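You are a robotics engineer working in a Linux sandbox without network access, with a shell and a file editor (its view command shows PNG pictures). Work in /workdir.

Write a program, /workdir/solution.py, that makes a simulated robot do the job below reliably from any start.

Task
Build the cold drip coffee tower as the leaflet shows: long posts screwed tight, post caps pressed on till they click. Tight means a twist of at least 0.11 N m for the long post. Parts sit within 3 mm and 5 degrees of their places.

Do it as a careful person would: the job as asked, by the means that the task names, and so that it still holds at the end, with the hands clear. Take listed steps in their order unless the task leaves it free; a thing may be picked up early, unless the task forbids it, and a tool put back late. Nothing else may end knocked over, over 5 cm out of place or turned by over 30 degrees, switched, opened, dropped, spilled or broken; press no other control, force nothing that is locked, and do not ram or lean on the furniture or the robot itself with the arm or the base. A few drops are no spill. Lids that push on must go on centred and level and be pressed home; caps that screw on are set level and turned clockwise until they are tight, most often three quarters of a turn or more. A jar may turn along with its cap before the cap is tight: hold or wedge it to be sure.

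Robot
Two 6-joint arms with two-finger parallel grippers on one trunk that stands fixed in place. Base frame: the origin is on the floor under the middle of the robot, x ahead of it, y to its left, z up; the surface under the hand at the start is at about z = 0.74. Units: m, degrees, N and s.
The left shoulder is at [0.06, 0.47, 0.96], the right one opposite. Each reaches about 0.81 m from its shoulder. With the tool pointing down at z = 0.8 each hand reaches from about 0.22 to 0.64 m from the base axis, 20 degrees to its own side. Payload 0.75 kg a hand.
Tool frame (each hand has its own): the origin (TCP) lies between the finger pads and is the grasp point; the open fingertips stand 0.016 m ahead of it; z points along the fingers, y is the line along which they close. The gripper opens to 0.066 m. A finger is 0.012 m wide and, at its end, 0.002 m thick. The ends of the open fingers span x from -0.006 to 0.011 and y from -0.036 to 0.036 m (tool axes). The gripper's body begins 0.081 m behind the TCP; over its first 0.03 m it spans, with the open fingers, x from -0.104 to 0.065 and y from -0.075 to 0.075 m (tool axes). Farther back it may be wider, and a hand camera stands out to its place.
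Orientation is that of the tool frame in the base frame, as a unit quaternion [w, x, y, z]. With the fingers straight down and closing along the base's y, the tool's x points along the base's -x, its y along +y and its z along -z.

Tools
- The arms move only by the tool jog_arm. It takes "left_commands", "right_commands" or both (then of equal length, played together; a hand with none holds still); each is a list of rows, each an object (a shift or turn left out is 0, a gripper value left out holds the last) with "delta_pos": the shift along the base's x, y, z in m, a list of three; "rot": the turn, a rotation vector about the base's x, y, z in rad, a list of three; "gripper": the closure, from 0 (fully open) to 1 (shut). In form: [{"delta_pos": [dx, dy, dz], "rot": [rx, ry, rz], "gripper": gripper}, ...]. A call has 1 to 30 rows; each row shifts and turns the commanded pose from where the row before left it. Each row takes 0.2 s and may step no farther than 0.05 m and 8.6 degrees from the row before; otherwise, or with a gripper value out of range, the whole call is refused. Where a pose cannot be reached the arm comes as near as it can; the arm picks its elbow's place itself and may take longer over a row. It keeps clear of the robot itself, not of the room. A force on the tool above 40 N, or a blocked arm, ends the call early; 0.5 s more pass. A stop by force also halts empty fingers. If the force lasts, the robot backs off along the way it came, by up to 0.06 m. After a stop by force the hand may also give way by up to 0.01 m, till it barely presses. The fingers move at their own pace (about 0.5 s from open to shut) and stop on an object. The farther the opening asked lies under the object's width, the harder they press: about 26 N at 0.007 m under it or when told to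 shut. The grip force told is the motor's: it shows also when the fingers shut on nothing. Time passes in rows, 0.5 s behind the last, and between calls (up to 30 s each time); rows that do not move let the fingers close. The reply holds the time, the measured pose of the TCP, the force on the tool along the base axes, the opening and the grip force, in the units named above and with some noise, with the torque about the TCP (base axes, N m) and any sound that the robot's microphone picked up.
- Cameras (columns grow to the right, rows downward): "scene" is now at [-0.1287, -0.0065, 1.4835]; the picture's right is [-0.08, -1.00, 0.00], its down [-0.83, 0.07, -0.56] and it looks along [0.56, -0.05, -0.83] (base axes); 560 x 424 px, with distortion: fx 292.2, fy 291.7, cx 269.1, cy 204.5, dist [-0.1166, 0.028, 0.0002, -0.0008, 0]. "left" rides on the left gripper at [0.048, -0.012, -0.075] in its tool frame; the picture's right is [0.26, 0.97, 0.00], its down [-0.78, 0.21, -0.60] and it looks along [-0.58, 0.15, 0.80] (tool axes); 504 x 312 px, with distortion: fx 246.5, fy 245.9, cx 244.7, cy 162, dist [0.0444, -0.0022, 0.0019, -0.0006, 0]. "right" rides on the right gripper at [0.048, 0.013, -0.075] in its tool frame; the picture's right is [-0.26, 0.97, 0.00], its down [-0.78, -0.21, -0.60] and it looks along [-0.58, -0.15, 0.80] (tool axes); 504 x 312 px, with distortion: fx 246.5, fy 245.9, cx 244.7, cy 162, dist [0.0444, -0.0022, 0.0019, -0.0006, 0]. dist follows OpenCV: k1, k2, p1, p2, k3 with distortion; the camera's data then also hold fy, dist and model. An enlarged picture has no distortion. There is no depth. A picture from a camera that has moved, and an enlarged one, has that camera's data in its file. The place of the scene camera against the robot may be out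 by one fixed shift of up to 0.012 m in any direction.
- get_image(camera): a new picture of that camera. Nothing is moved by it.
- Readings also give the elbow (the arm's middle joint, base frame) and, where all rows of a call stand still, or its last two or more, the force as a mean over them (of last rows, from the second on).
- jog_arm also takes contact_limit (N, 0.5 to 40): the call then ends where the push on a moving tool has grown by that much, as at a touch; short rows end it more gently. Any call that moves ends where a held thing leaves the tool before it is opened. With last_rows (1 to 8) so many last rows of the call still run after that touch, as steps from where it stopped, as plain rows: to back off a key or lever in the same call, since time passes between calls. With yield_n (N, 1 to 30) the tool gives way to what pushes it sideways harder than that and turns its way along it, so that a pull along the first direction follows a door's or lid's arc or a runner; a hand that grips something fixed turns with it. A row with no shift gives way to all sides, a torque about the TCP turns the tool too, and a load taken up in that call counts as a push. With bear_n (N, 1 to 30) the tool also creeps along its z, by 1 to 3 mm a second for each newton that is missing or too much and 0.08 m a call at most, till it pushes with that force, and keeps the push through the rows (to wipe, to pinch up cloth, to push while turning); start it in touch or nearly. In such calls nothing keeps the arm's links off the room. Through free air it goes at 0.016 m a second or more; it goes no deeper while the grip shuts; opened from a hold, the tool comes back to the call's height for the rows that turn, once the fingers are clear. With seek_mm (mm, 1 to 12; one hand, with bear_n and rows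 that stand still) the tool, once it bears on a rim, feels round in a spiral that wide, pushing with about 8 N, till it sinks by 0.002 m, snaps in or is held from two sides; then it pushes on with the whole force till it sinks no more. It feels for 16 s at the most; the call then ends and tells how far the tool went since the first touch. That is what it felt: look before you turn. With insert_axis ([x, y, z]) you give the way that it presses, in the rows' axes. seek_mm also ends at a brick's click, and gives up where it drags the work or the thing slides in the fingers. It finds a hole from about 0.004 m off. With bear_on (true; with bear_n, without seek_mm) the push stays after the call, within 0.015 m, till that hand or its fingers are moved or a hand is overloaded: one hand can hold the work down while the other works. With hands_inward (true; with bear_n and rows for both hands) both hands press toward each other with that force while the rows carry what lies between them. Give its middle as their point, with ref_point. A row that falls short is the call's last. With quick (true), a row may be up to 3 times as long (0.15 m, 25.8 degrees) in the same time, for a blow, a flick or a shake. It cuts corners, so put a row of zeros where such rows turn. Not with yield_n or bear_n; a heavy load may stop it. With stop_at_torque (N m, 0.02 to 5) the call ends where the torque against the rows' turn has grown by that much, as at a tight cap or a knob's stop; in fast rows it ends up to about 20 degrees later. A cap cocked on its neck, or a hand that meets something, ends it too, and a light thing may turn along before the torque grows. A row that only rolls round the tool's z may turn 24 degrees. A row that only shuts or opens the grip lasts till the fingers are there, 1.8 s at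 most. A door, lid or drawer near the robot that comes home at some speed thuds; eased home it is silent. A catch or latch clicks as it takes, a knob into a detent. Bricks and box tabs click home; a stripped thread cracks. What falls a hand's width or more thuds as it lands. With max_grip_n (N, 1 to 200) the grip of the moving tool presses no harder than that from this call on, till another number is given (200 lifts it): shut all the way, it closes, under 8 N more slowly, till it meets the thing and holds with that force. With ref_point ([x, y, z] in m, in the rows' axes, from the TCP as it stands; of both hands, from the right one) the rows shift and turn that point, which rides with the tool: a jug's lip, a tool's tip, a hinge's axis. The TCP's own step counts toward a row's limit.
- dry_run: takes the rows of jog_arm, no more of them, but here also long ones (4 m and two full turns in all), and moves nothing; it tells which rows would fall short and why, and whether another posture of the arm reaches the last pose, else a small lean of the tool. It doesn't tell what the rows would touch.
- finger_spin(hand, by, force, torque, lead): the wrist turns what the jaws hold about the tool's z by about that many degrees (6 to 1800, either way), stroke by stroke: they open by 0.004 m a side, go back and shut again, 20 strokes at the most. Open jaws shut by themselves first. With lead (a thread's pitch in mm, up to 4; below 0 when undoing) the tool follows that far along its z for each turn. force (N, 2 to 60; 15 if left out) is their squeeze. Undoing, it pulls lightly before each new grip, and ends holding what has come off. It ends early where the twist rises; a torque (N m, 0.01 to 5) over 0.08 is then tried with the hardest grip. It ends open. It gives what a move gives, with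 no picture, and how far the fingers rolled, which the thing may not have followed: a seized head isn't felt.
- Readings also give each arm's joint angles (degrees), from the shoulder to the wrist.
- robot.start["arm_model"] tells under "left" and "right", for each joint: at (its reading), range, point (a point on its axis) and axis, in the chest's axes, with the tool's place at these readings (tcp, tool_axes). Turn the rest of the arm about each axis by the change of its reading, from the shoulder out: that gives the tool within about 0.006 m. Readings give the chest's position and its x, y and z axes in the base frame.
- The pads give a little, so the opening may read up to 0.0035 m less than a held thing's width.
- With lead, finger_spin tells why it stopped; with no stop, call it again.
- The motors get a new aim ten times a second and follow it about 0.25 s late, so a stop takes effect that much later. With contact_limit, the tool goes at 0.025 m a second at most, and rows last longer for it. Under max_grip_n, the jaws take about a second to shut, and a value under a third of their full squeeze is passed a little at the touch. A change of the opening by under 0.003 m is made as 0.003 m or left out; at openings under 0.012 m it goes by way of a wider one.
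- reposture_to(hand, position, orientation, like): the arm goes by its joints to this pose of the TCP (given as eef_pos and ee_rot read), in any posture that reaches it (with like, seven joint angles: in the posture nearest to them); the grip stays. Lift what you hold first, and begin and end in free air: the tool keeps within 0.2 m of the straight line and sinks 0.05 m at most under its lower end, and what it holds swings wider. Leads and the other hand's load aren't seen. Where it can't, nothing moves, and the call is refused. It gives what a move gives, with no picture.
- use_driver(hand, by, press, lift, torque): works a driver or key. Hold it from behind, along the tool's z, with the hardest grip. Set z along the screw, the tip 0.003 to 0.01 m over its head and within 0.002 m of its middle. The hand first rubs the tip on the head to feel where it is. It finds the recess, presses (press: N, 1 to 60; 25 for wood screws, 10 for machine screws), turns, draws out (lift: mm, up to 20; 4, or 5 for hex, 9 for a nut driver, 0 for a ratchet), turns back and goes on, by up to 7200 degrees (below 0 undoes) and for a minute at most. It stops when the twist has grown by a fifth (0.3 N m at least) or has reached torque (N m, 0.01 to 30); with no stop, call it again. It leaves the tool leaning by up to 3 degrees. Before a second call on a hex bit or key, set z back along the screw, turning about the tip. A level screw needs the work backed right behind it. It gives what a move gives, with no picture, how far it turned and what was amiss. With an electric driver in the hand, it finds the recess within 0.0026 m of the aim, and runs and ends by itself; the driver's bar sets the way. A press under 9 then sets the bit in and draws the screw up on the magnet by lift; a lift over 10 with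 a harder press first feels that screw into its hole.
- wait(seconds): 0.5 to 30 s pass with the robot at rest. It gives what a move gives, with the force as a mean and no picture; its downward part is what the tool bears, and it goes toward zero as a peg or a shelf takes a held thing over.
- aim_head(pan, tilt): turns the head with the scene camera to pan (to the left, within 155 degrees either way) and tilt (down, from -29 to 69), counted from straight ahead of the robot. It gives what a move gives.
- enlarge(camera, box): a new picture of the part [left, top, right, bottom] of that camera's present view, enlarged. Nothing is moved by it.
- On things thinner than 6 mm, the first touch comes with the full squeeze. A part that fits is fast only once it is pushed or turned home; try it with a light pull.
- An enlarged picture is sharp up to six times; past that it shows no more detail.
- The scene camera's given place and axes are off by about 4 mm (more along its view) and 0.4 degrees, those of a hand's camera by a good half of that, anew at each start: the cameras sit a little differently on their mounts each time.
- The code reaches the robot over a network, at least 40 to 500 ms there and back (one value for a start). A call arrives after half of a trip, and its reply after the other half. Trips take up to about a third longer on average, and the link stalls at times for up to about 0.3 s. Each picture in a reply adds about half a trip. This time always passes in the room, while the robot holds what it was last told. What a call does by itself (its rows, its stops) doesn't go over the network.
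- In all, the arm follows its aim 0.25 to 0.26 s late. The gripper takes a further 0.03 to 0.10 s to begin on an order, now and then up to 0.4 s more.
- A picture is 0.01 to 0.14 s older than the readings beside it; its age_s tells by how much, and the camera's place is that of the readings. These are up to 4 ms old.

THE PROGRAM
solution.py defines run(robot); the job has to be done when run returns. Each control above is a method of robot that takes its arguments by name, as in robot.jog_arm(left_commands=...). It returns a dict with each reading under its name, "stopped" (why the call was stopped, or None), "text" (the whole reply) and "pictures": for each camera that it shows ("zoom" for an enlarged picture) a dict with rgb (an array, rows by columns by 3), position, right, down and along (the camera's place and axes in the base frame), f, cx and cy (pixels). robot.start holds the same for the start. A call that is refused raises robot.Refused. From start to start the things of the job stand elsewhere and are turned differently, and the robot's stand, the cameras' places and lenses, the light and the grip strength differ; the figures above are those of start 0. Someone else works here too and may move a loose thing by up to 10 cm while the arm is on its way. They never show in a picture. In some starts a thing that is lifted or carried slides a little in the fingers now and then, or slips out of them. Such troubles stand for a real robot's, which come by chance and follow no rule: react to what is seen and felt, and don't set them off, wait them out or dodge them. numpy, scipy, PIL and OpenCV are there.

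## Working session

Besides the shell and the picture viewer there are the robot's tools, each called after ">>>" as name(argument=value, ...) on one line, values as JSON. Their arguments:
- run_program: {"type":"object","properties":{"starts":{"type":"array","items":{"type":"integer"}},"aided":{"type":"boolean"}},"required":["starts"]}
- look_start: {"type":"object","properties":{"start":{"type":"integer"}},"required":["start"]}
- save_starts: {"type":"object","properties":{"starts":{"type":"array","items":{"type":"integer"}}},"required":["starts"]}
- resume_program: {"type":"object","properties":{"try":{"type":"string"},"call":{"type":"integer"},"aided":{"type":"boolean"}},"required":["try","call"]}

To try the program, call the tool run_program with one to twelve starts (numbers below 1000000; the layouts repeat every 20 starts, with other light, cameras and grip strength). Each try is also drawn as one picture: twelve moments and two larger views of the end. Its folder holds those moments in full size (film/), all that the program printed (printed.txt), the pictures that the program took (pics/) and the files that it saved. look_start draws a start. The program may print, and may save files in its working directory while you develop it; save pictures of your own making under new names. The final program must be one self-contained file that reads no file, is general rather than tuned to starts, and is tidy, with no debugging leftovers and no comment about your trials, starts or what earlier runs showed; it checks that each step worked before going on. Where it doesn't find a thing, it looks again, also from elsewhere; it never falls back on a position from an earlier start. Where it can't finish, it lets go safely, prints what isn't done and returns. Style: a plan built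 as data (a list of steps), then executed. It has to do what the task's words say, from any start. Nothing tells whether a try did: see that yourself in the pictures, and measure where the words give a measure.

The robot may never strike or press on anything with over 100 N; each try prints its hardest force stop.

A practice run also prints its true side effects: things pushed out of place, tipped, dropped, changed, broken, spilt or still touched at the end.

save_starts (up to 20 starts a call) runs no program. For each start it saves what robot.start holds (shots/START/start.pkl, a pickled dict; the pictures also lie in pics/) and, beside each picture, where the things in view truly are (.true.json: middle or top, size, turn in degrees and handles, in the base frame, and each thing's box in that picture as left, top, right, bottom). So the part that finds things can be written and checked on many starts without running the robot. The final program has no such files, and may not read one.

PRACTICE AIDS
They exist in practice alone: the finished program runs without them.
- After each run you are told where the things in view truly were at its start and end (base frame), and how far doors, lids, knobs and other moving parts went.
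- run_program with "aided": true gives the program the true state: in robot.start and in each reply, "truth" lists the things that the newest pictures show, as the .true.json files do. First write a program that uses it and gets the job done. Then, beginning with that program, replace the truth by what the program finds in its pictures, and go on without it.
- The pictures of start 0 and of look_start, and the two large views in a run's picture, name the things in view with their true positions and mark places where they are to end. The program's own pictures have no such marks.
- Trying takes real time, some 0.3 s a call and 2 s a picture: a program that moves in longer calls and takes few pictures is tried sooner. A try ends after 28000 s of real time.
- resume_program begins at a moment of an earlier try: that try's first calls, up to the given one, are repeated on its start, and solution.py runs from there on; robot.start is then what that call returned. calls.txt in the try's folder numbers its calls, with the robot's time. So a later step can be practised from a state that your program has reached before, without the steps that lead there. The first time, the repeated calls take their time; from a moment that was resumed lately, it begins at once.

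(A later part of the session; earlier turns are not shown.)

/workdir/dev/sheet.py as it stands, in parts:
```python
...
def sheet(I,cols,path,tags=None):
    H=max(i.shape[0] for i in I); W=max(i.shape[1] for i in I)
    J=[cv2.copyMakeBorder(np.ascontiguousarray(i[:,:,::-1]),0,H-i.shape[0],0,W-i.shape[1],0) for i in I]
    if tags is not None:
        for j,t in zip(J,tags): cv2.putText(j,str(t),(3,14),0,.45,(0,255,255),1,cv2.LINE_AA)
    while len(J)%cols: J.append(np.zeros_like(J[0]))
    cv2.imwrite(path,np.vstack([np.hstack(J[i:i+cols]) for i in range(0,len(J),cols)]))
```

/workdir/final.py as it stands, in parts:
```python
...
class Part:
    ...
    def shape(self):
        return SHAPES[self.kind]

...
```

>>> run_program(starts=[110,111,112,113,114,115,116,117,118,119])

```text
start 110: the program ran to its end; ended at 1077 s after 882 calls; force stops 0; side effects: none; picture: runs/025_start110/film.png
truly, at the start (base frame, m): drip tower base middle [0.52, -0.179, 0.765], turned -68.0 degrees; small carafe middle [0.35, 0.048, 0.781], turned -85.0 degrees; short post middle [0.565, -0.34, 0.794], turned -88.0 degrees; tower shelf middle [0.541, 0.19, 0.754], turned 104.0 degrees; short post middle [0.567, -0.4, 0.794], turned -88.0 degrees; tower shelf middle [0.531, -0.547, 0.753], turned -180.0 degrees; filter cup middle [0.492, 0.048, 0.776], turned -11.0 degrees; stem filter middle [0.337, -0.092, 0.779], turned -166.0 degrees; water cup middle [0.395, -0.38, 0.784], turned 42.0 degrees; wooden lid middle [0.502, -0.412, 0.762], turned -160.0 degrees; long post middle [0.551, 0.0, 0.806], turned -88.0 degrees; post cap middle [0.335, -0.248, 0.757], turned 121.0 degrees; long post middle [0.549, 0.06, 0.806], turned -88.0 degrees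; post cap middle [0.389, -0.296, 0.757], turned 121.0 degrees; grey drying mat middle [0.463, -0.174, 0.749], turned -88.0 degrees
truly, at the end (base frame, m): drip tower base middle [0.512, -0.183, 0.765], turned -67.0 degrees; small carafe middle [0.511, -0.182, 0.798], turned -151.0 degrees; short post middle [0.485, -0.119, 0.918], turned -94.0 degrees; tower shelf middle [0.512, -0.184, 0.948], turned 113.0 degrees; short post middle [0.54, -0.247, 0.918], turned -109.0 degrees; tower shelf middle [0.513, -0.183, 0.866], turned -67.0 degrees; filter cup middle [0.513, -0.182, 0.88], turned -33.0 degrees; water cup middle [0.512, -0.184, 0.97], turned 30.0 degrees; wooden lid middle [0.512, -0.184, 1.013], turned -121.0 degrees; long post middle [0.54, -0.247, 0.829], turned 176.0 degrees; post cap middle [0.54, -0.247, 0.964], turned 86.0 degrees; long post middle [0.484, -0.119, 0.829], turned -128.0 degrees; post cap middle [0.485, -0.119, 0.964], turned -171.0 degrees
put on: carafe: the carafe is not where it was
The tower is built.

start 111: the program ran to its end; ended at 1096 s after 915 calls; force stops 0; side effects: none; picture: runs/025_start111/film.png
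truly, at the start (base frame, m): drip tower base middle [0.462, -0.054, 0.765], turned -90.0 degrees; small carafe middle [0.33, 0.067, 0.781], turned 21.0 degrees; short post middle [0.511, -0.225, 0.794], turned -90.0 degrees; tower shelf middle [0.454, 0.294, 0.754], turned 131.0 degrees; short post middle [0.511, -0.285, 0.794], turned -90.0 degrees; tower shelf middle [0.42, -0.417, 0.754], turned 9.0 degrees; filter cup middle [0.419, 0.159, 0.776], turned 14.0 degrees; stem filter middle [0.343, 0.16, 0.779], turned -148.0 degrees; water cup middle [0.306, -0.182, 0.784], turned -16.0 degrees; wooden lid middle [0.331, -0.333, 0.762], turned 173.0 degrees; long post middle [0.513, 0.115, 0.806], turned -90.0 degrees; post cap middle [0.295, -0.062, 0.757], turned 44.0 degrees; long post middle [0.513, 0.175, 0.806], turned -90.0 degrees; post cap middle [0.378, -0.11, 0.757], turned -144.0 degrees; grey drying mat middle [0.417, -0.054, 0.749], turned -90.0 degrees
truly, at the end (base frame, m): drip tower base middle [0.438, -0.035, 0.765], turned -87.0 degrees; small carafe middle [0.439, -0.035, 0.798], turned 9.0 degrees; short post middle [0.435, 0.034, 0.918], turned -34.0 degrees; tower shelf middle [0.439, -0.036, 0.948], turned -87.0 degrees; short post middle [0.442, -0.105, 0.918], turned -72.0 degrees; tower shelf middle [0.438, -0.035, 0.866], turned 93.0 degrees; filter cup middle [0.438, -0.034, 0.88], turned 18.0 degrees; stem filter middle [0.437, -0.033, 0.887], turned -114.0 degrees; water cup middle [0.439, -0.037, 0.97], turned 33.0 degrees; wooden lid middle [0.439, -0.037, 1.013], turned -97.0 degrees; long post middle [0.442, -0.105, 0.829], turned -26.0 degrees; post cap middle [0.435, 0.035, 0.964], turned 46.0 degrees; long post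 middle [0.435, 0.035, 0.829], turned -117.0 degrees; post cap middle [0.442, -0.105, 0.964], turned -66.0 degrees
bring near: first long post: the cap is not where it was
The tower is built.

start 112: the program ran to its end; ended at 2086 s after 1223 calls; force stops 2, the hardest at 52 N; side effects: tower tip1 is still touched; picture: runs/025_start112/film.png
truly, at the start (base frame, m): drip tower base middle [0.459, -0.106, 0.765], turned -91.0 degrees; small carafe middle [0.372, 0.055, 0.781], turned 149.0 degrees; short post middle [0.507, -0.277, 0.794], turned -91.0 degrees; tower shelf middle [0.512, 0.248, 0.754], turned 167.0 degrees; short post middle [0.506, -0.337, 0.794], turned -91.0 degrees; tower shelf middle [0.511, -0.441, 0.754], turned -17.0 degrees; filter cup middle [0.327, 0.227, 0.776], turned -66.0 degrees; stem filter middle [0.299, 0.15, 0.779], turned -91.0 degrees; water cup middle [0.413, -0.264, 0.784], turned 120.0 degrees; wooden lid middle [0.3, -0.219, 0.762], turned -110.0 degrees; long post middle [0.511, 0.063, 0.806], turned -91.0 degrees; post cap middle [0.465, 0.162, 0.757], turned -122.0 degrees; long post middle [0.512, 0.123, 0.806], turned -91.0 degrees; post cap middle [0.576, -0.263, 0.751], turned -72.0 degrees; grey drying mat middle [0.414, -0.106, 0.749], turned -91.0 degrees; coffee tower leaflet middle [0.693, -0.084, 0.873], turned -93.0 degrees
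truly, at the end (base frame, m): drip tower base middle [0.449, -0.113, 0.765], turned -85.0 degrees; small carafe middle [0.45, -0.113, 0.798], turned 138.0 degrees; short post middle [0.455, -0.183, 0.918], turned -117.0 degrees; tower shelf middle [0.449, -0.113, 0.948], turned 95.0 degrees; short post middle [0.443, -0.044, 0.918], turned -70.0 degrees; tower shelf middle [0.449, -0.114, 0.866], turned 95.0 degrees; filter cup middle [0.448, -0.115, 0.88], turned 11.0 degrees; stem filter middle [0.447, -0.115, 0.887], turned 125.0 degrees; water cup middle [0.413, -0.264, 0.784], turned 120.0 degrees; wooden lid middle [0.3, -0.219, 0.762], turned -110.0 degrees; long post middle [0.455, -0.183, 0.829], turned 4.0 degrees; post cap middle [0.443, -0.044, 0.964], turned 168.0 degrees; long post middle [0.443, -0.044, 0.829], turned -101.0 degrees; post cap middle [0.311, -0.47, 1.104], turned -35.0 degrees
put on: second cap: the cap does not go into its place
put on: second cap: the cap does not go into its place
put on: second cap: the cap does not go into its place
put on: second cap: the cap does not go into its place
put on: second cap: the cap does not come down on the mat
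put on: second cap: the cap does not go into its place
clear the hands: the cap does not come down on the mat
clear the hands: the cap does not come down on the mat
clear the hands: the cap does not come down on the mat
clear the hands: the cap does not come down on the mat
clear the hands: the right arm was stopped: stopped in row 7 (right hand): the force on the tool passed its limit at 42 N (the readings are from after the stop); the commanded pose is now the measured one
clear the hands: the right arm was stopped: stopped in row 8 (right hand): the force on the tool passed its limit at 52 N (the readings are from after the stop); the commanded pose is now the measured one
Not done: put on: second cap; press home: second cap; put on: water cup; put on: lid; inspect: tower

start 113: the program ran to its end; ended at 1256 s after 917 calls; force stops 0; side effects: none; picture: runs/025_start113/film.png
truly, at the start (base frame, m): drip tower base middle [0.459, -0.155, 0.765], turned -88.0 degrees; small carafe middle [0.293, 0.018, 0.781], turned 23.0 degrees; short post middle [0.515, -0.323, 0.794], turned -88.0 degrees; tower shelf middle [0.387, 0.223, 0.753], turned 162.0 degrees; short post middle [0.518, -0.383, 0.794], turned -88.0 degrees; tower shelf middle [0.522, -0.5, 0.754], turned -106.0 degrees; filter cup middle [0.422, 0.045, 0.776], turned -145.0 degrees; stem filter middle [0.518, 0.151, 0.779], turned 96.0 degrees; water cup middle [0.388, -0.322, 0.784], turned 3.0 degrees; wooden lid middle [0.351, -0.101, 0.762], turned -23.0 degrees; long post middle [0.503, 0.016, 0.806], turned -88.0 degrees; post cap middle [0.296, -0.245, 0.757], turned 17.0 degrees; long post middle [0.5, 0.076, 0.806], turned -88.0 degrees; post cap middle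 [0.389, -0.387, 0.757], turned 107.0 degrees; grey drying mat middle [0.414, -0.157, 0.749], turned -88.0 degrees; coffee tower leaflet middle [0.699, -0.096, 0.873], turned -93.0 degrees
truly, at the end (base frame, m): drip tower base middle [0.451, -0.159, 0.765], turned -89.0 degrees; small carafe middle [0.452, -0.158, 0.798], turned -1.0 degrees; short post middle [0.45, -0.089, 0.918], turned -72.0 degrees; tower shelf middle [0.451, -0.158, 0.948], turned 91.0 degrees; short post middle [0.452, -0.228, 0.918], turned -97.0 degrees; tower shelf middle [0.45, -0.159, 0.866], turned -89.0 degrees; filter cup middle [0.449, -0.16, 0.88], turned -115.0 degrees; stem filter middle [0.449, -0.161, 0.887], turned 38.0 degrees; water cup middle [0.451, -0.157, 0.97], turned 33.0 degrees; wooden lid middle [0.451, -0.157, 1.013], turned -22.0 degrees; long post middle [0.452, -0.229, 0.829], turned -131.0 degrees; post cap middle [0.452, -0.228, 0.964], turned 5.0 degrees; long post middle [0.45, -0.089, 0.829], turned -30.0 degrees; post cap middle [0.45, -0.089, 0.964], turned 63.0 degrees
put on: upper shelf: the left arm was stopped: stopped in row 12 (left hand): the held thing left the tool; the commanded pose is now the measured one
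The tower is built.

start 114: the program ran to its end; ended at 1106 s after 861 calls; force stops 0; side effects: none; picture: runs/025_start114/film.png
truly, at the start (base frame, m): drip tower base middle [0.422, -0.142, 0.765], turned -91.0 degrees; small carafe middle [0.291, -0.063, 0.781], turned -1.0 degrees; short post middle [0.469, -0.313, 0.794], turned -91.0 degrees; tower shelf middle [0.394, 0.241, 0.752], turned 12.0 degrees; short post middle [0.468, -0.373, 0.794], turned -91.0 degrees; tower shelf middle [0.396, -0.519, 0.753], turned -163.0 degrees; filter cup middle [0.403, 0.033, 0.776], turned -108.0 degrees; stem filter middle [0.274, 0.051, 0.779], turned 50.0 degrees; water cup middle [0.375, -0.391, 0.784], turned -9.0 degrees; wooden lid middle [0.294, -0.389, 0.762], turned -31.0 degrees; long post middle [0.475, 0.027, 0.806], turned -91.0 degrees; post cap middle [0.279, -0.233, 0.757], turned -107.0 degrees; long post middle [0.477, 0.087, 0.806], turned -91.0 degrees; post cap middle [0.334, -0.25, 0.757], turned 144.0 degrees; grey drying mat middle [0.377, -0.141, 0.749], turned -91.0 degrees; coffee tower leaflet middle [0.647, -0.191, 0.873], turned -93.0 degrees
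truly, at the end (base frame, m): drip tower base middle [0.417, -0.145, 0.765], turned -92.0 degrees; small carafe middle [0.417, -0.145, 0.798], turned -18.0 degrees; short post middle [0.415, -0.215, 0.918], turned -34.0 degrees; tower shelf middle [0.417, -0.145, 0.948], turned -92.0 degrees; short post middle [0.419, -0.075, 0.918], turned -95.0 degrees; tower shelf middle [0.417, -0.145, 0.866], turned -92.0 degrees; filter cup middle [0.416, -0.145, 0.88], turned -19.0 degrees; stem filter middle [0.416, -0.146, 0.887], turned 47.0 degrees; water cup middle [0.416, -0.145, 0.97], turned 19.0 degrees; wooden lid middle [0.415, -0.145, 1.013], turned 11.0 degrees; long post middle [0.42, -0.075, 0.829], turned -93.0 degrees; post cap middle [0.419, -0.075, 0.964], turned -155.0 degrees; long post middle [0.415, -0.215, 0.829], turned 11.0 degrees; post cap middle [0.415, -0.215, 0.964], turned 157.0 degrees
put on: upper shelf: the shelf is not where it was
The tower is built.

start 115: the program ran to its end; ended at 1034 s after 854 calls; force stops 0; side effects: none; picture: runs/025_start115/film.png
truly, at the start (base frame, m): drip tower base middle [0.422, -0.043, 0.765], turned -89.0 degrees; small carafe middle [0.268, 0.085, 0.781], turned 141.0 degrees; short post middle [0.475, -0.212, 0.794], turned -89.0 degrees; tower shelf middle [0.365, 0.335, 0.753], turned 89.0 degrees; short post middle [0.476, -0.272, 0.794], turned -89.0 degrees; tower shelf middle [0.449, -0.418, 0.753], turned -179.0 degrees; filter cup middle [0.565, 0.283, 0.765], turned -87.0 degrees; stem filter middle [0.41, 0.128, 0.779], turned 82.0 degrees; water cup middle [0.281, -0.22, 0.784], turned -77.0 degrees; wooden lid middle [0.394, -0.287, 0.762], turned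 -107.0 degrees; long post middle [0.469, 0.128, 0.806], turned -89.0 degrees; post cap middle [0.428, -0.203, 0.757], turned 37.0 degrees; long post middle [0.468, 0.188, 0.806], turned -89.0 degrees; post cap middle [0.321, -0.366, 0.757], turned 1.0 degrees; grey drying mat middle [0.377, -0.044, 0.749], turned -89.0 degrees; coffee tower leaflet middle [0.643, -0.015, 0.873], turned -90.0 degrees
truly, at the end (base frame, m): drip tower base middle [0.413, -0.046, 0.765], turned -92.0 degrees; small carafe middle [0.413, -0.045, 0.798], turned 140.0 degrees; short post middle [0.41, -0.117, 0.918], turned -107.0 degrees; tower shelf middle [0.413, -0.047, 0.866], turned -92.0 degrees; short post middle [0.416, 0.024, 0.918], turned -91.0 degrees; tower shelf middle [0.413, -0.046, 0.948], turned 88.0 degrees; filter cup middle [0.413, -0.047, 0.88], turned -62.0 degrees; stem filter middle [0.413, -0.046, 0.887], turned -46.0 degrees; water cup middle [0.414, -0.046, 0.97], turned -124.0 degrees; wooden lid middle [0.413, -0.045, 1.013], turned -20.0 degrees; long post middle [0.411, -0.116, 0.829], turned -16.0 degrees; post cap middle [0.416, 0.024, 0.964], turned 7.0 degrees; long post middle [0.416, 0.024, 0.829], turned -106.0 degrees; post cap middle [0.41, -0.117, 0.964], turned 58.0 degrees
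put on: stem filter: the stem filter is not where it was
The tower is built.

start 116: the program ran to its end; ended at 1260 s after 951 calls; force stops 2, the hardest at 44 N; side effects: tower tip0 is still touched; picture: runs/025_start116/film.png
truly, at the start (base frame, m): drip tower base middle [0.42, -0.044, 0.765], turned -91.0 degrees; small carafe middle [0.366, 0.139, 0.781], turned 128.0 degrees; short post middle [0.468, -0.215, 0.794], turned -91.0 degrees; tower shelf middle [0.403, 0.328, 0.754], turned 27.0 degrees; short post middle [0.467, -0.275, 0.794], turned -91.0 degrees; tower shelf middle [0.516, -0.358, 0.753], turned -3.0 degrees; filter cup middle [0.262, 0.313, 0.776], turned 172.0 degrees; stem filter middle [0.319, 0.054, 0.779], turned 162.0 degrees; water cup middle [0.26, -0.115, 0.784], turned -129.0 degrees; wooden lid middle [0.262, -0.256, 0.762], turned 28.0 degrees; long post middle [0.472, 0.125, 0.806], turned -91.0 degrees; post cap middle [0.536, -0.087, 0.751], turned -172.0 degrees; long post middle [0.473, 0.185, 0.806], turned -91.0 degrees; post cap middle [0.501, -0.272, 0.757], turned 92.0 degrees; grey drying mat middle [0.375, -0.044, 0.749], turned -91.0 degrees; coffee tower leaflet middle [0.644, -0.058, 0.873], turned -90.0 degrees
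truly, at the end (base frame, m): drip tower base middle [0.414, -0.047, 0.765], turned -92.0 degrees; small carafe middle [0.415, -0.048, 0.798], turned 126.0 degrees; short post middle [0.412, -0.117, 0.918], turned -107.0 degrees; tower shelf middle [0.415, -0.048, 0.948], turned 88.0 degrees; short post middle [0.417, 0.023, 0.918], turned -91.0 degrees; tower shelf middle [0.415, -0.048, 0.866], turned 88.0 degrees; filter cup middle [0.414, -0.049, 0.88], turned -59.0 degrees; water cup middle [0.26, -0.115, 0.784], turned -129.0 degrees; wooden lid middle [0.262, -0.256, 0.762], turned 28.0 degrees; long post middle [0.412, -0.117, 0.829], turned 12.0 degrees; post cap middle [0.32, -0.474, 1.112], turned -55.0 degrees; long post middle [0.417, 0.023, 0.829], turned -93.0 degrees; post cap middle [0.417, 0.023, 0.964], turned 164.0 degrees
put on: first long post: the cap is not where it was
put on: first long post: the fingers did not close on the cap
put on: first long post: the right arm was stopped: stopped in row 9 (right hand): the force on the tool passed its limit at 40 N (the readings are from after the stop); the commanded pose is now the measured one
put on: second cap: the cap does not go into its place
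put on: second cap: the cap does not come down on the mat
put on: second cap: the cap does not come down on the mat
put on: second cap: the cap does not come down on the mat
put on: second cap: the cap does not come down on the mat
put on: second cap: the cap does not come down on the mat
clear the hands: the cap does not come down on the mat
clear the hands: the cap does not come down on the mat
clear the hands: the cap does not come down on the mat
clear the hands: the cap does not come down on the mat
clear the hands: the cap does not come down on the mat
clear the hands: the cap does not come down on the mat
Not done: put on: second cap; press home: second cap; put on: water cup; put on: lid; inspect: tower

start 117: the program ran to its end; ended at 1348 s after 852 calls; force stops 0; side effects: none; picture: runs/025_start117/film.png
truly, at the start (base frame, m): drip tower base middle [0.468, -0.064, 0.765], turned -90.0 degrees; small carafe middle [0.325, -0.135, 0.781], turned -47.0 degrees; short post middle [0.518, -0.234, 0.794], turned -90.0 degrees; tower shelf middle [0.492, 0.274, 0.754], turned -1.0 degrees; short post middle [0.517, -0.294, 0.794], turned -90.0 degrees; tower shelf middle [0.537, -0.41, 0.754], turned 85.0 degrees; filter cup middle [0.443, 0.188, 0.776], turned -57.0 degrees; stem filter middle [0.321, 0.197, 0.779], turned 16.0 degrees; water cup middle [0.415, -0.233, 0.784], turned 23.0 degrees; wooden lid middle [0.356, -0.325, 0.762], turned -6.0 degrees; long post middle [0.519, 0.106, 0.806], turned -90.0 degrees; post cap middle [0.433, 0.1, 0.757], turned -22.0 degrees; long post middle [0.519, 0.166, 0.806], turned -90.0 degrees; post cap middle [0.431, -0.401, 0.757], turned 169.0 degrees; grey drying mat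 middle [0.423, -0.064, 0.749], turned -90.0 degrees; coffee tower leaflet middle [0.69, -0.011, 0.873], turned -94.0 degrees
truly, at the end (base frame, m): drip tower base middle [0.442, -0.033, 0.765], turned -81.0 degrees; small carafe middle [0.444, -0.033, 0.798], turned -51.0 degrees; short post middle [0.432, 0.036, 0.918], turned -37.0 degrees; tower shelf middle [0.443, -0.034, 0.948], turned 100.0 degrees; short post middle [0.454, -0.102, 0.918], turned -66.0 degrees; tower shelf middle [0.442, -0.033, 0.866], turned 99.0 degrees; filter cup middle [0.443, -0.034, 0.88], turned -53.0 degrees; stem filter middle [0.443, -0.033, 0.887], turned 51.0 degrees; water cup middle [0.443, -0.035, 0.97], turned 3.0 degrees; wooden lid middle [0.443, -0.034, 1.013], turned -42.0 degrees; long post middle [0.454, -0.102, 0.829], turned -37.0 degrees; post cap middle [0.432, 0.036, 0.964], turned -36.0 degrees; long post middle [0.431, 0.036, 0.829], turned -111.0 degrees; post cap middle [0.454, -0.102, 0.964], turned -122.0 degrees
The tower is built.

start 118: the program ran to its end; ended at 1015 s after 829 calls; force stops 0; side effects: none; picture: runs/025_start118/film.png
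truly, at the start (base frame, m): drip tower base middle [0.37, -0.09, 0.765], turned -90.0 degrees; small carafe middle [0.248, 0.034, 0.781], turned -86.0 degrees; short post middle [0.42, -0.26, 0.794], turned -90.0 degrees; tower shelf middle [0.301, 0.29, 0.753], turned -38.0 degrees; short post middle [0.42, -0.32, 0.794], turned -90.0 degrees; tower shelf middle [0.422, -0.453, 0.754], turned 173.0 degrees; filter cup middle [0.342, 0.154, 0.776], turned 59.0 degrees; stem filter middle [0.442, 0.255, 0.779], turned 92.0 degrees; water cup middle [0.219, -0.197, 0.784], turned -95.0 degrees; wooden lid middle [0.298, -0.337, 0.762], turned -177.0 degrees; long post middle [0.42, 0.08, 0.806], turned -90.0 degrees; post cap middle [0.46, -0.171, 0.757], turned -82.0 degrees; long post middle [0.42, 0.14, 0.806], turned -90.0 degrees; post cap middle [0.368, -0.288, 0.757], turned -57.0 degrees; grey drying mat middle [0.325, -0.09, 0.749], turned -90.0 degrees; coffee tower leaflet middle [0.597, -0.02, 0.873], turned -91.0 degrees
truly, at the end (base frame, m): drip tower base middle [0.367, -0.092, 0.765], turned -90.0 degrees; small carafe middle [0.366, -0.091, 0.798], turned 169.0 degrees; short post middle [0.367, -0.022, 0.918], turned -62.0 degrees; tower shelf middle [0.368, -0.092, 0.948], turned 90.0 degrees; short post middle [0.367, -0.162, 0.918], turned -92.0 degrees; tower shelf middle [0.368, -0.092, 0.866], turned -90.0 degrees; filter cup middle [0.368, -0.092, 0.88], turned 73.0 degrees; stem filter middle [0.367, -0.093, 0.887], turned -119.0 degrees; water cup middle [0.368, -0.092, 0.97], turned -139.0 degrees; wooden lid middle [0.367, -0.093, 1.013], turned -163.0 degrees; long post middle [0.367, -0.162, 0.829], turned -120.0 degrees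; post cap middle [0.367, -0.022, 0.964], turned -128.0 degrees; long post middle [0.367, -0.022, 0.829], turned -121.0 degrees; post cap middle [0.367, -0.162, 0.964], turned -13.0 degrees
put on: water cup: the water cup is not where it was
The tower is built.

start 119: the program ran to its end; ended at 964 s after 821 calls; force stops 0; side effects: none; picture: runs/025_start119/film.png
truly, at the start (base frame, m): drip tower base middle [0.375, 0.036, 0.765], turned -179.0 degrees; small carafe middle [0.309, 0.18, 0.781], turned -47.0 degrees; short post middle [0.501, -0.17, 0.794], turned -91.0 degrees; tower shelf middle [0.463, 0.359, 0.754], turned 21.0 degrees; short post middle [0.5, -0.23, 0.794], turned -91.0 degrees; tower shelf middle [0.376, -0.259, 0.754], turned 163.0 degrees; filter cup middle [0.411, 0.242, 0.776], turned -91.0 degrees; stem filter middle [0.323, 0.295, 0.779], turned -91.0 degrees; water cup middle [0.403, -0.167, 0.784], turned 99.0 degrees; wooden lid middle [0.532, -0.331, 0.762], turned 94.0 degrees; long post middle [0.509, 0.17, 0.806], turned -91.0 degrees; post cap middle [0.472, 0.2, 0.757], turned 139.0 degrees; long post middle [0.51, 0.23, 0.806], turned -91.0 degrees; post cap middle [0.312, -0.096, 0.757], turned 66.0 degrees; grey drying mat middle [0.41, 0.002, 0.749], turned -91.0 degrees; coffee tower leaflet middle [0.697, -0.017, 0.873], turned -89.0 degrees
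truly, at the end (base frame, m): drip tower base middle [0.378, 0.04, 0.765], turned -179.0 degrees; small carafe middle [0.378, 0.039, 0.798], turned -45.0 degrees; tower shelf middle [0.378, 0.041, 0.866], turned 1.0 degrees; short post middle [0.308, 0.039, 0.918], turned -61.0 degrees; tower shelf middle [0.379, 0.04, 0.948], turned 1.0 degrees; filter cup middle [0.377, 0.041, 0.88], turned -60.0 degrees; stem filter middle [0.377, 0.042, 0.887], turned -120.0 degrees; water cup middle [0.378, 0.04, 0.97], turned 71.0 degrees; wooden lid middle [0.378, 0.04, 1.013], turned 94.0 degrees; long post middle [0.308, 0.039, 0.829], turned -134.0 degrees; post cap middle [0.448, 0.041, 0.964], turned 98.0 degrees; long post middle [0.448, 0.041, 0.829], turned -90.0 degrees; post cap middle [0.308, 0.039, 0.964], turned 64.0 degrees
The tower is built.
```

```bash
cd /workdir; ls runs/025_start112 runs/025_start112/film; ls runs/025_start112/pics | wc -l; ls runs/025_start112/pics | head -8;  ls runs/025_start112/pics | tail -4; head -3 runs/025_start112/calls.txt; cat dev/sheet.py; cat dev/fv.py
```

```text
runs/025_start112:
calls.txt
film
film.png
pics
printed.txt
solution.py

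runs/025_start112/film:
00_0s.png
01_92s.png
02_143s.png
03_235s.png
04_364s.png
05_502s.png
06_765s.png
07_994s.png
08_1232s.png
09_1521s.png
10_1782s.png
11_2086s.png
1088
000_left.json
000_left.png
000_right.json
000_right.png
000_scene.json
000_scene.png
002_zoom.json
002_zoom.png
996_zoom.json
996_zoom.png
999_zoom.json
999_zoom.png
1 1.3 s aim_head
2 1.7 s enlarge
3 5.5 s jog_arm
import cv2,numpy as np
def sheet(I,cols,path,tags=None):
    H=max(i.shape[0] for i in I); W=max(i.shape[1] for i in I)
    J=[cv2.copyMakeBorder(np.ascontiguousarray(i[:,:,::-1]),0,H-i.shape[0],0,W-i.shape[1],0) for i in I]
    if tags is not None:
        for j,t in zip(J,tags): cv2.putText(j,str(t),(3,14),0,.45,(0,255,255),1,cv2.LINE_AA)
    while len(J)%cols: J.append(np.zeros_like(J[0]))
    cv2.imwrite(path,np.vstack([np.hstack(J[i:i+cols]) for i in range(0,len(J),cols)]))
# draws recorded fits (green/red) and the estimated poses (blue) on the raw pictures: fv.py RUN call[s]...
exec(open('/workdir/dev/common.py').read())
d=load(sys.argv[1]); I=[];T=[]
for a in sys.argv[2:]:
    n=int(a.rstrip('s')); scene=a.endswith('s')
    rs=[r for r in d['rec'] if (r['camera']=='scene')==scene and r['call'] in((n,n+1) if scene else (n,))]
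    r=rs[0]; pic=picture_of(d,dict(r,call=n)); im=cv2.resize(pic.rgb,None,fx=1.5,fy=1.5,interpolation=cv2.INTER_CUBIC)
    def dots(shape,where,c):
        for x,y in (visible_outline(pic,shape,where).pixels+.5)*1.5-.5: cv2.circle(im,(int(x*16),int(y*16)),14,c,-1,cv2.LINE_AA,4)
    for r in rs:
        for k,where,sup,cnt,good in r['fits']:
            if k>=0:
                shape=SHAPES[r['parts'][k][0]]
                if not good: dots(shape,inverse(r['cam'])@r['parts'][k][1],(0,120,255))
                dots(shape,where,(0,255,0) if good else (255,0,0))
    I.append(im);T.append(a)
sheet(I,2,'/workdir/pics/a.png',T)
```

View /workdir/runs/025_start112/film.png

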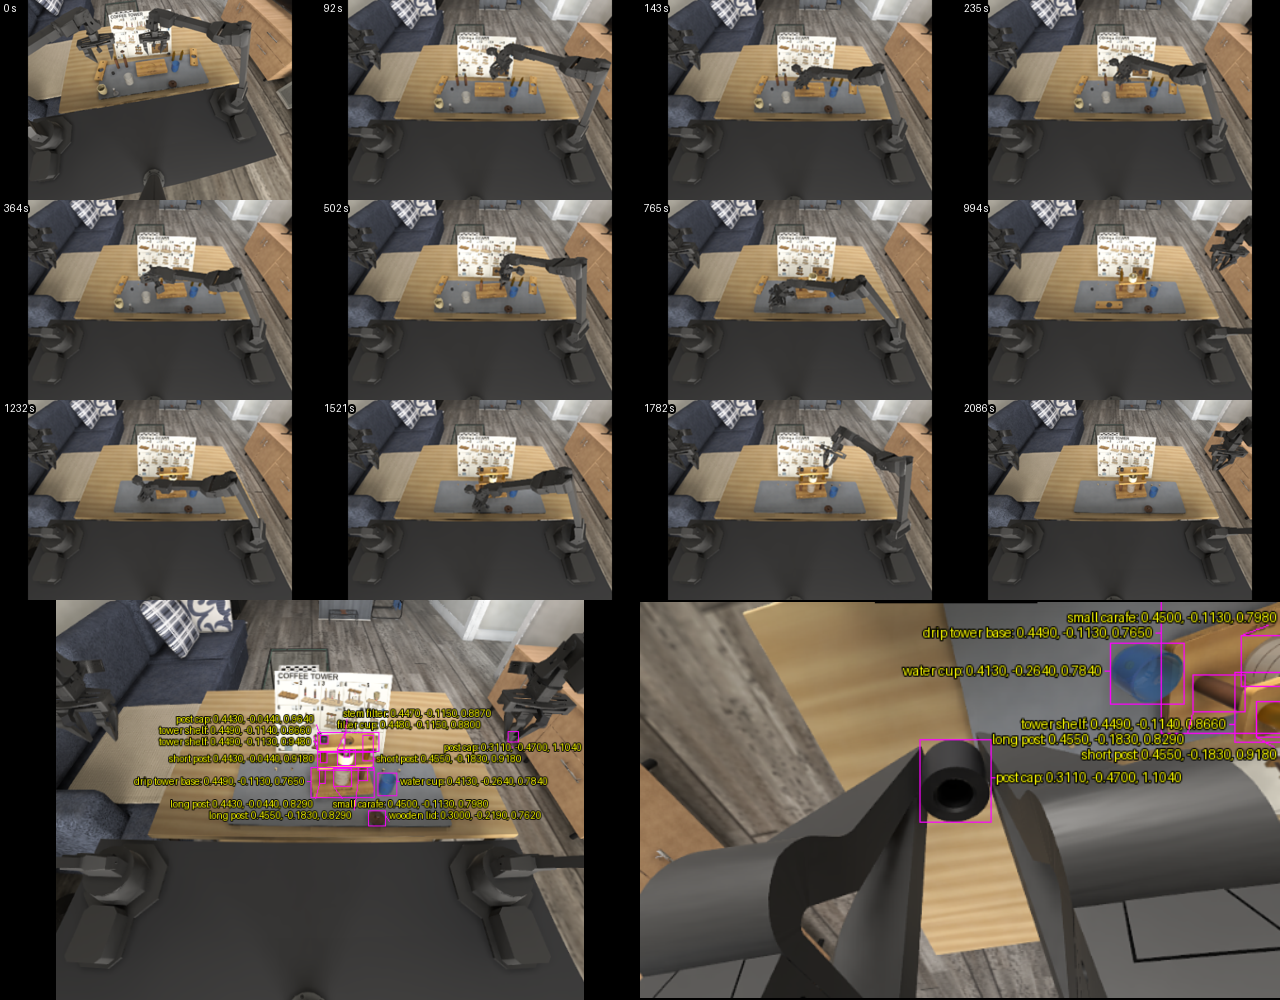

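```bash
cd /workdir && cat > dev/pv.py <<'E'
# contact sheet of a run's own pictures: pv.py RUN from to [camera kind h/s/a] [scale]
import sys,glob,json,cv2,numpy as np
sys.path.insert(0,'/workdir/dev'); from sheet import sheet
run,a,b=sys.argv[1],int(sys.argv[2]),int(sys.argv[3]); kind=sys.argv[4] if len(sys.argv)>4 else 'h'; s=float(sys.argv[5]) if len(sys.argv)>5 else .6
T={int(l.split()[0]):l.split()[1] for l in open(f'/workdir/runs/{run}/calls.txt')}
I=[];N=[]
for n in range(a,b+1):
    im=cv2.imread(f'/workdir/runs/{run}/pics/{n:03d}_zoom.png')
    if im is None or (kind=='h' and im.shape[1]!=504) or (kind=='s' and im.shape[1]==504): continue
    I.append(cv2.resize(im[:,:,::-1],None,fx=s,fy=s,interpolation=cv2.INTER_AREA)); N.append(f'{n} {T.get(n)}')
print(len(I)); sheet(I,int(1850//I[0].shape[1]),'/workdir/pics/a.png',N)
E
awk '$2>1200 && $2<1215' runs/025_start112/calls.txt | head -2; awk '$2>1600 && $2<1615' runs/025_start112/calls.txt | head -2; python3 - <<'E'
T=[(int(l.split()[0]),float(l.split()[1])) for l in open('/workdir/runs/025_start112/calls.txt')]
print([n for n,t in T if 1290<t<1296],[n for n,t in T if 1540<t<1546])
E
python3 dev/pv.py 025_start112 770 960 h 0.6
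```

```text
752 1200.3 s jog_arm
753 1201.3 s jog_arm
973 1600.7 s jog_arm
974 1603.4 s jog_arm
[802] [937, 938, 939]
25[ WARN:0@0.024] global loadsave.cpp:275 findDecoder imread_('/workdir/runs/025_start112/pics/772_zoom.png'): can't open/read file: check file path/integrity
[ WARN:0@0.085] global loadsave.cpp:275 findDecoder imread_('/workdir/runs/025_start112/pics/781_zoom.png'): can't open/read file: check file path/integrity
[ WARN:0@0.085] global loadsave.cpp:275 findDecoder imread_('/workdir/runs/025_start112/pics/782_zoom.png'): can't open/read file: check file path/integrity
[ WARN:0@0.099] global loadsave.cpp:275 findDecoder imread_('/workdir/runs/025_start112/pics/785_zoom.png'): can't open/read file: check file path/integrity
[ WARN:0@0.099] global loadsave.cpp:275 findDecoder imread_('/workdir/runs/025_start112/pics/786_zoom.png'): can't open/read file: check file path/integrity
[ WARN:0@0.113] global loadsave.cpp:275 findDecoder imread_('/workdir/runs/025_start112/pics/789_zoom.png'): can't open/read file: check file path/integrity
[ WARN:0@0.113] global loadsave.cpp:275 findDecoder imread_('/workdir/runs/025_start112/pics/790_zoom.png'): can't open/read file: check file path/integrity
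[ WARN:0@0.113] global loadsave.cpp:275 findDecoder imread_('/workdir/runs/025_start112/pics/791_zoom.png'): can't open/read file: check file path/integrity
[ WARN:0@0.113] global loadsave.cpp:275 findDecoder imread_('/workdir/runs/025_start112/pics/792_zoom.png'): can't open/read file: check file path/integrity
[ WARN:0@0.127] global loadsave.cpp:275 findDecoder imread_('/workdir/runs/025_start112/pics/795_zoom.png'): can't open/read file: check file path/integrity
[ WARN:0@0.127] global loadsave.cpp:275 findDecoder imread_('/workdir/runs/025_start112/pics/796_zoom.png'): can't open/read file: check file path/integrity
[ WARN:0@0.140] global loadsave.cpp:275 findDecoder imread_('/workdir/runs/025_start112/pics/799_zoom.png'): can't open/read file: check file path/integrity
[ WARN:0@0.154] global loadsave.cpp:275 findDecoder imread_('/workdir/runs/025_start112/pics/802_zoom.png'): can't open/read file: check file path/integrity
[ WARN:0@0.154] global loadsave.cpp:275 findDecoder imread_('/workdir/runs/025_start112/pics/803_zoom.png'): can't open/read file: check file path/integrity
[ WARN:0@0.154] global loadsave.cpp:275 findDecoder imread_('/workdir/runs/025_start112/pics/804_zoom.png'): can't open/read file: check file path/integrity
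[ WARN:0@0.154] global loadsave.cpp:275 findDecoder imread_('/workdir/runs/025_start112/pics/805_zoom.png'): can't open/read file: check file path/integrity
[ WARN:0@0.154] global loadsave.cpp:275 findDecoder imread_('/workdir/runs/025_start112/pics/806_zoom.png'): can't open/read file: check file path/integrity
[ WARN:0@0.154] global loadsave.cpp:275 findDecoder imread_('/workdir/runs/025_start112/pics/807_zoom.png'): can't open/read file: check file path/integrity
[ WARN:0@0.169] global loadsave.cpp:275 findDecoder imread_('/workdir/runs/025_start112/pics/810_zoom.png'): can't open/read file: check file path/integrity
[ WARN:0@0.228] global loadsave.cpp:275 findDecoder imread_('/workdir/runs/025_start112/pics/819_zoom.png'): can't open/read file: check file path/integrity
[ WARN:0@0.241] global loadsave.cpp:275 findDecoder imread_('/workdir/runs/025_start112/pics/822_zoom.png'): can't open/read file: check file path/integrity
[ WARN:0@0.241] global loadsave.cpp:275 findDecoder imread_('/workdir/runs/025_start112/pics/823_zoom.png'): can't open/read file: check file path/integrity
[ WARN:0@0.241] global loadsave.cpp:275 findDecoder imread_('/workdir/runs/025_start112/pics/824_zoom.png'): can't open/read file: check file path/integrity
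[ WARN:0@0.255] global loadsave.cpp:275 findDecoder imread_('/workdir/runs/025_start112/pics/827_zoom.png'): can't open/read file: check file path/integrity
[ WARN:0@0.255] global loadsave.cpp:275 findDecoder imread_('/workdir/runs/025_start112/pics/828_zoom.png'): can't open/read file: check file path/integrity
[ WARN:0@0.255] global loadsave.cpp:275 findDecoder imread_('/workdir/runs/025_start112/pics/829_zoom.png'): can't open/read file: check file path/integrity
[ WARN:0@0.255] global loadsave.cpp:275 findDecoder imread_('/workdir/runs/025_start112/pics/830_zoom.png'): can't open/read file: check file path/integrity
[ WARN:0@0.269] global loadsave.cpp:275 findDecoder imread_('/workdir/runs/025_start112/pics/833_zoom.png'): can't open/read file: check file path/integrity
[ WARN:0@0.269] global loadsave.cpp:275 findDecoder imread_('/workdir/runs/025_start112/pics/834_zoom.png'): can't open/read file: check file path/integrity
[ WARN:0@0.283] global loadsave.cpp:275 findDecoder imread_('/workdir/runs/025_start112/pics/837_zoom.png'): can't open/read file: check file path/integrity
[ WARN:0@0.297] global loadsave.cpp:275 findDecoder imread_('/workdir/runs/025_start112/pics/840_zoom.png'): can't open/read file: check file path/integrity
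[ WARN:0@0.311] global loadsave.cpp:275 findDecoder imread_('/workdir/runs/025_start112/pics/843_zoom.png'): can't open/read file: check file path/integrity
[ WARN:0@0.311] global loadsave.cpp:275 findDecoder imread_('/workdir/runs/025_start112/pics/844_zoom.png'): can't open/read file: check file path/integrity
[ WARN:0@0.311] global loadsave.cpp:275 findDecoder imread_('/workdir/runs/025_start112/pics/845_zoom.png'): can't open/read file: check file path/integrity
[ WARN:0@0.311] global loadsave.cpp:275 findDecoder imread_('/workdir/runs/025_start112/pics/846_zoom.png'): can't open/read file: check file path/integrity
[ WARN:0@0.311] global loadsave.cpp:275 findDecoder imread_('/workdir/runs/025_start112/pics/847_zoom.png'): can't open/read file: check file path/integrity
[ WARN:0@0.311] global loadsave.cpp:275 findDecoder imread_('/workdir/runs/025_start112/pics/848_zoom.png'): can't open/read file: check file path/integrity
[ WARN:0@0.311] global loadsave.cpp:275 findDecoder imread_('/workdir/runs/025_start112/pics/849_zoom.png'): can't open/read file: check file path/integrity
[ WARN:0@0.326] global loadsave.cpp:275 findDecoder imread_('/workdir/runs/025_start112/pics/852_zoom.png'): can't open/read file: check file path/integrity
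[ WARN:0@0.326] global loadsave.cpp:275 findDecoder imread_('/workdir/runs/025_start112/pics/853_zoom.png'): can't open/read file: check file path/integrity
[ WARN:0@0.326] global loadsave.cpp:275 findDecoder imread_('/workdir/runs/025_start112/pics/854_zoom.png'): can't open/read file: check file path/integrity
[ WARN:0@0.326] global loadsave.cpp:275 findDecoder imread_('/workdir/runs/025_start112/pics/855_zoom.png'): can't open/read file: check file path/integrity
[ WARN:0@0.326] global loadsave.cpp:275 findDecoder imread_('/workdir/runs/025_start112/pics/856_zoom.png'): can't open/read file: check file path/integrity
[ WARN:0@0.326] global loadsave.cpp:275 findDecoder imread_('/workdir/runs/025_start112/pics/857_zoom.png'): can't open/read file: check file path/integrity
[ WARN:0@0.326] global loadsave.cpp:275 findDecoder imread_('/workdir/runs/025_start112/pics/858_zoom.png'): can't open/read file: check file path/integrity
[ WARN:0@0.326] global loadsave.cpp:275 findDecoder imread_('/workdir/runs/025_start112/pics/859_zoom.png'): can't open/read file: check file path/integrity
[ WARN:0@0.341] global loadsave.cpp:275 findDecoder imread_('/workdir/runs/025_start112/pics/862_zoom.png'): can't open/read file: check file path/integrity
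[ WARN:0@0.341] global loadsave.cpp:275 findDecoder imread_('/workdir/runs/025_start112/pics/863_zoom.png'): can't open/read file: check file path/integrity
[ WARN:0@0.341] global loadsave.cpp:275 findDecoder imread_('/workdir/runs/025_start112/pics/864_zoom.png'): can't open/read file: check file path/integrity
[ WARN:0@0.341] global loadsave.cpp:275 findDecoder imread_('/workdir/runs/025_start112/pics/865_zoom.png'): can't open/read file: check file path/integrity
[ WARN:0@0.341] global loadsave.cpp:275 findDecoder imread_('/workdir/runs/025_start112/pics/866_zoom.png'): can't open/read file: check file path/integrity
[ WARN:0@0.341] global loadsave.cpp:275 findDecoder imread_('/workdir/runs/025_start112/pics/867_zoom.png'): can't open/read file: check file path/integrity
[ WARN:0@0.341] global loadsave.cpp:275 findDecoder imread_('/workdir/runs/025_start112/pics/868_zoom.png'): can't open/read file: check file path/integrity
[ WARN:0@0.341] global loadsave.cpp:275 findDecoder imread_('/workdir/runs/025_start112/pics/869_zoom.png'): can't open/read file: check file path/integrity
[ WARN:0@0.341] global loadsave.cpp:275 findDecoder imread_('/workdir/runs/025_start112/pics/870_zoom.png'): can't open/read file: check file path/integrity
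[ WARN:0@0.341] global loadsave.cpp:275 findDecoder imread_('/workdir/runs/025_start112/pics/871_zoom.png'): can't open/read file: check file path/integrity
[ WARN:0@0.341] global loadsave.cpp:275 findDecoder imread_('/workdir/runs/025_start112/pics/872_zoom.png'): can't open/read file: check file path/integrity
[ WARN:0@0.341] global loadsave.cpp:275 findDecoder imread_('/workdir/runs/025_start112/pics/873_zoom.png'): can't open/read file: check file path/integrity
[ WARN:0@0.341] global loadsave.cpp:275 findDecoder imread_('/workdir/runs/025_start112/pics/874_zoom.png'): can't open/read file: check file path/integrity
[ WARN:0@0.341] global loadsave.cpp:275 findDecoder imread_('/workdir/runs/025_start112/pics/875_zoom.png'): can't open/read file: check file path/integrity
[ WARN:0@0.401] global loadsave.cpp:275 findDecoder imread_('/workdir/runs/025_start112/pics/884_zoom.png'): can't open/read file: check file path/integrity
[ WARN:0@0.415] global loadsave.cpp:275 findDecoder imread_('/workdir/runs/025_start112/pics/887_zoom.png'): can't open/read file: check file path/integrity
[ WARN:0@0.415] global loadsave.cpp:275 findDecoder imread_('/workdir/runs/025_start112/pics/888_zoom.png'): can't open/read file: check file path/integrity
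[ WARN:0@0.415] global loadsave.cpp:275 findDecoder imread_('/workdir/runs/025_start112/pics/889_zoom.png'): can't open/read file: check file path/integrity
[ WARN:0@0.415] global loadsave.cpp:275 findDecoder imread_('/workdir/runs/025_start112/pics/890_zoom.png'): can't open/read file: check file path/integrity
[ WARN:0@0.415] global loadsave.cpp:275 findDecoder imread_('/workdir/runs/025_start112/pics/891_zoom.png'): can't open/read file: check file path/integrity
[ WARN:0@0.415] global loadsave.cpp:275 findDecoder imread_('/workdir/runs/025_start112/pics/892_zoom.png'): can't open/read file: check file path/integrity
[ WARN:0@0.429] global loadsave.cpp:275 findDecoder imread_('/workdir/runs/025_start112/pics/895_zoom.png'): can't open/read file: check file path/integrity
[ WARN:0@0.429] global loadsave.cpp:275 findDecoder imread_('/workdir/runs/025_start112/pics/896_zoom.png'): can't open/read file: check file path/integrity
[ WARN:0@0.484] global loadsave.cpp:275 findDecoder imread_('/workdir/runs/025_start112/pics/905_zoom.png'): can't open/read file: check file path/integrity
[ WARN:0@0.498] global loadsave.cpp:275 findDecoder imread_('/workdir/runs/025_start112/pics/908_zoom.png'): can't open/read file: check file path/integrity
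[ WARN:0@0.498] global loadsave.cpp:275 findDecoder imread_('/workdir/runs/025_start112/pics/909_zoom.png'): can't open/read file: check file path/integrity
[ WARN:0@0.512] global loadsave.cpp:275 findDecoder imread_('/workdir/runs/025_start112/pics/912_zoom.png'): can't open/read file: check file path/integrity
[ WARN:0@0.512] global loadsave.cpp:275 findDecoder imread_('/workdir/runs/025_start112/pics/913_zoom.png'): can't open/read file: check file path/integrity
[ WARN:0@0.512] global loadsave.cpp:275 findDecoder imread_('/workdir/runs/025_start112/pics/914_zoom.png'): can't open/read file: check file path/integrity
[ WARN:0@0.512] global loadsave.cpp:275 findDecoder imread_('/workdir/runs/025_start112/pics/915_zoom.png'): can't open/read file: check file path/integrity
[ WARN:0@0.525] global loadsave.cpp:275 findDecoder imread_('/workdir/runs/025_start112/pics/918_zoom.png'): can't open/read file: check file path/integrity
[ WARN:0@0.525] global loadsave.cpp:275 findDecoder imread_('/workdir/runs/025_start112/pics/919_zoom.png'): can't open/read file: check file path/integrity
[ WARN:0@0.539] global loadsave.cpp:275 findDecoder imread_('/workdir/runs/025_start112/pics/922_zoom.png'): can't open/read file: check file path/integrity
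[ WARN:0@0.553] global loadsave.cpp:275 findDecoder imread_('/workdir/runs/025_start112/pics/925_zoom.png'): can't open/read file: check file path/integrity
[ WARN:0@0.567] global loadsave.cpp:275 findDecoder imread_('/workdir/runs/025_start112/pics/928_zoom.png'): can't open/read file: check file path/integrity
[ WARN:0@0.567] global loadsave.cpp:275 findDecoder imread_('/workdir/runs/025_start112/pics/929_zoom.png'): can't open/read file: check file path/integrity
[ WARN:0@0.567] global loadsave.cpp:275 findDecoder imread_('/workdir/runs/025_start112/pics/930_zoom.png'): can't open/read file: check file path/integrity
[ WARN:0@0.567] global loadsave.cpp:275 findDecoder imread_('/workdir/runs/025_start112/pics/931_zoom.png'): can't open/read file: check file path/integrity
[ WARN:0@0.567] global loadsave.cpp:275 findDecoder imread_('/workdir/runs/025_start112/pics/932_zoom.png'): can't open/read file: check file path/integrity
[ WARN:0@0.567] global loadsave.cpp:275 findDecoder imread_('/workdir/runs/025_start112/pics/933_zoom.png'): can't open/read file: check file path/integrity
[ WARN:0@0.567] global loadsave.cpp:275 findDecoder imread_('/workdir/runs/025_start112/pics/934_zoom.png'): can't open/read file: check file path/integrity
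[ WARN:0@0.567] global loadsave.cpp:275 findDecoder imread_('/workdir/runs/025_start112/pics/935_zoom.png'): can't open/read file: check file path/integrity
[ WARN:0@0.567] global loadsave.cpp:275 findDecoder imread_('/workdir/runs/025_start112/pics/936_zoom.png'): can't open/read file: check file path/integrity
[ WARN:0@0.567] global loadsave.cpp:275 findDecoder imread_('/workdir/runs/025_start112/pics/937_zoom.png'): can't open/read file: check file path/integrity
[ WARN:0@0.581] global loadsave.cpp:275 findDecoder imread_('/workdir/runs/025_start112/pics/940_zoom.png'): can't open/read file: check file path/integrity
[ WARN:0@0.581] global loadsave.cpp:275 findDecoder imread_('/workdir/runs/025_start112/pics/941_zoom.png'): can't open/read file: check file path/integrity
[ WARN:0@0.581] global loadsave.cpp:275 findDecoder imread_('/workdir/runs/025_start112/pics/942_zoom.png'): can't open/read file: check file path/integrity
[ WARN:0@0.581] global loadsave.cpp:275 findDecoder imread_('/workdir/runs/025_start112/pics/943_zoom.png'): can't open/read file: check file path/integrity
[ WARN:0@0.581] global loadsave.cpp:275 findDecoder imread_('/workdir/runs/025_start112/pics/944_zoom.png'): can't open/read file: check file path/integrity
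[ WARN:0@0.581] global loadsave.cpp:275 findDecoder imread_('/workdir/runs/025_start112/pics/945_zoom.png'): can't open/read file: check file path/integrity
[ WARN:0@0.581] global loadsave.cpp:275 findDecoder imread_('/workdir/runs/025_start112/pics/946_zoom.png'): can't open/read file: check file path/integrity
[ WARN:0@0.581] global loadsave.cpp:275 findDecoder imread_('/workdir/runs/025_start112/pics/947_zoom.png'): can't open/read file: check file path/integrity
[ WARN:0@0.581] global loadsave.cpp:275 findDecoder imread_('/workdir/runs/025_start112/pics/948_zoom.png'): can't open/read file: check file path/integrity
[ WARN:0@0.581] global loadsave.cpp:275 findDecoder imread_('/workdir/runs/025_start112/pics/949_zoom.png'): can't open/read file: check file path/integrity
[ WARN:0@0.581] global loadsave.cpp:275 findDecoder imread_('/workdir/runs/025_start112/pics/950_zoom.png'): can't open/read file: check file path/integrity
[ WARN:0@0.595] global loadsave.cpp:275 findDecoder imread_('/workdir/runs/025_start112/pics/953_zoom.png'): can't open/read file: check file path/integrity
[ WARN:0@0.595] global loadsave.cpp:275 findDecoder imread_('/workdir/runs/025_start112/pics/954_zoom.png'): can't open/read file: check file path/integrity
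[ WARN:0@0.595] global loadsave.cpp:275 findDecoder imread_('/workdir/runs/025_start112/pics/955_zoom.png'): can't open/read file: check file path/integrity
[ WARN:0@0.595] global loadsave.cpp:275 findDecoder imread_('/workdir/runs/025_start112/pics/956_zoom.png'): can't open/read file: check file path/integrity
[ WARN:0@0.596] global loadsave.cpp:275 findDecoder imread_('/workdir/runs/025_start112/pics/957_zoom.png'): can't open/read file: check file path/integrity
[ WARN:0@0.596] global loadsave.cpp:275 findDecoder imread_('/workdir/runs/025_start112/pics/958_zoom.png'): can't open/read file: check file path/integrity
[ WARN:0@0.596] global loadsave.cpp:275 findDecoder imread_('/workdir/runs/025_start112/pics/959_zoom.png'): can't open/read file: check file path/integrity
[ WARN:0@0.596] global loadsave.cpp:275 findDecoder imread_('/workdir/runs/025_start112/pics/960_zoom.png'): can't open/read file: check file path/integrity
```

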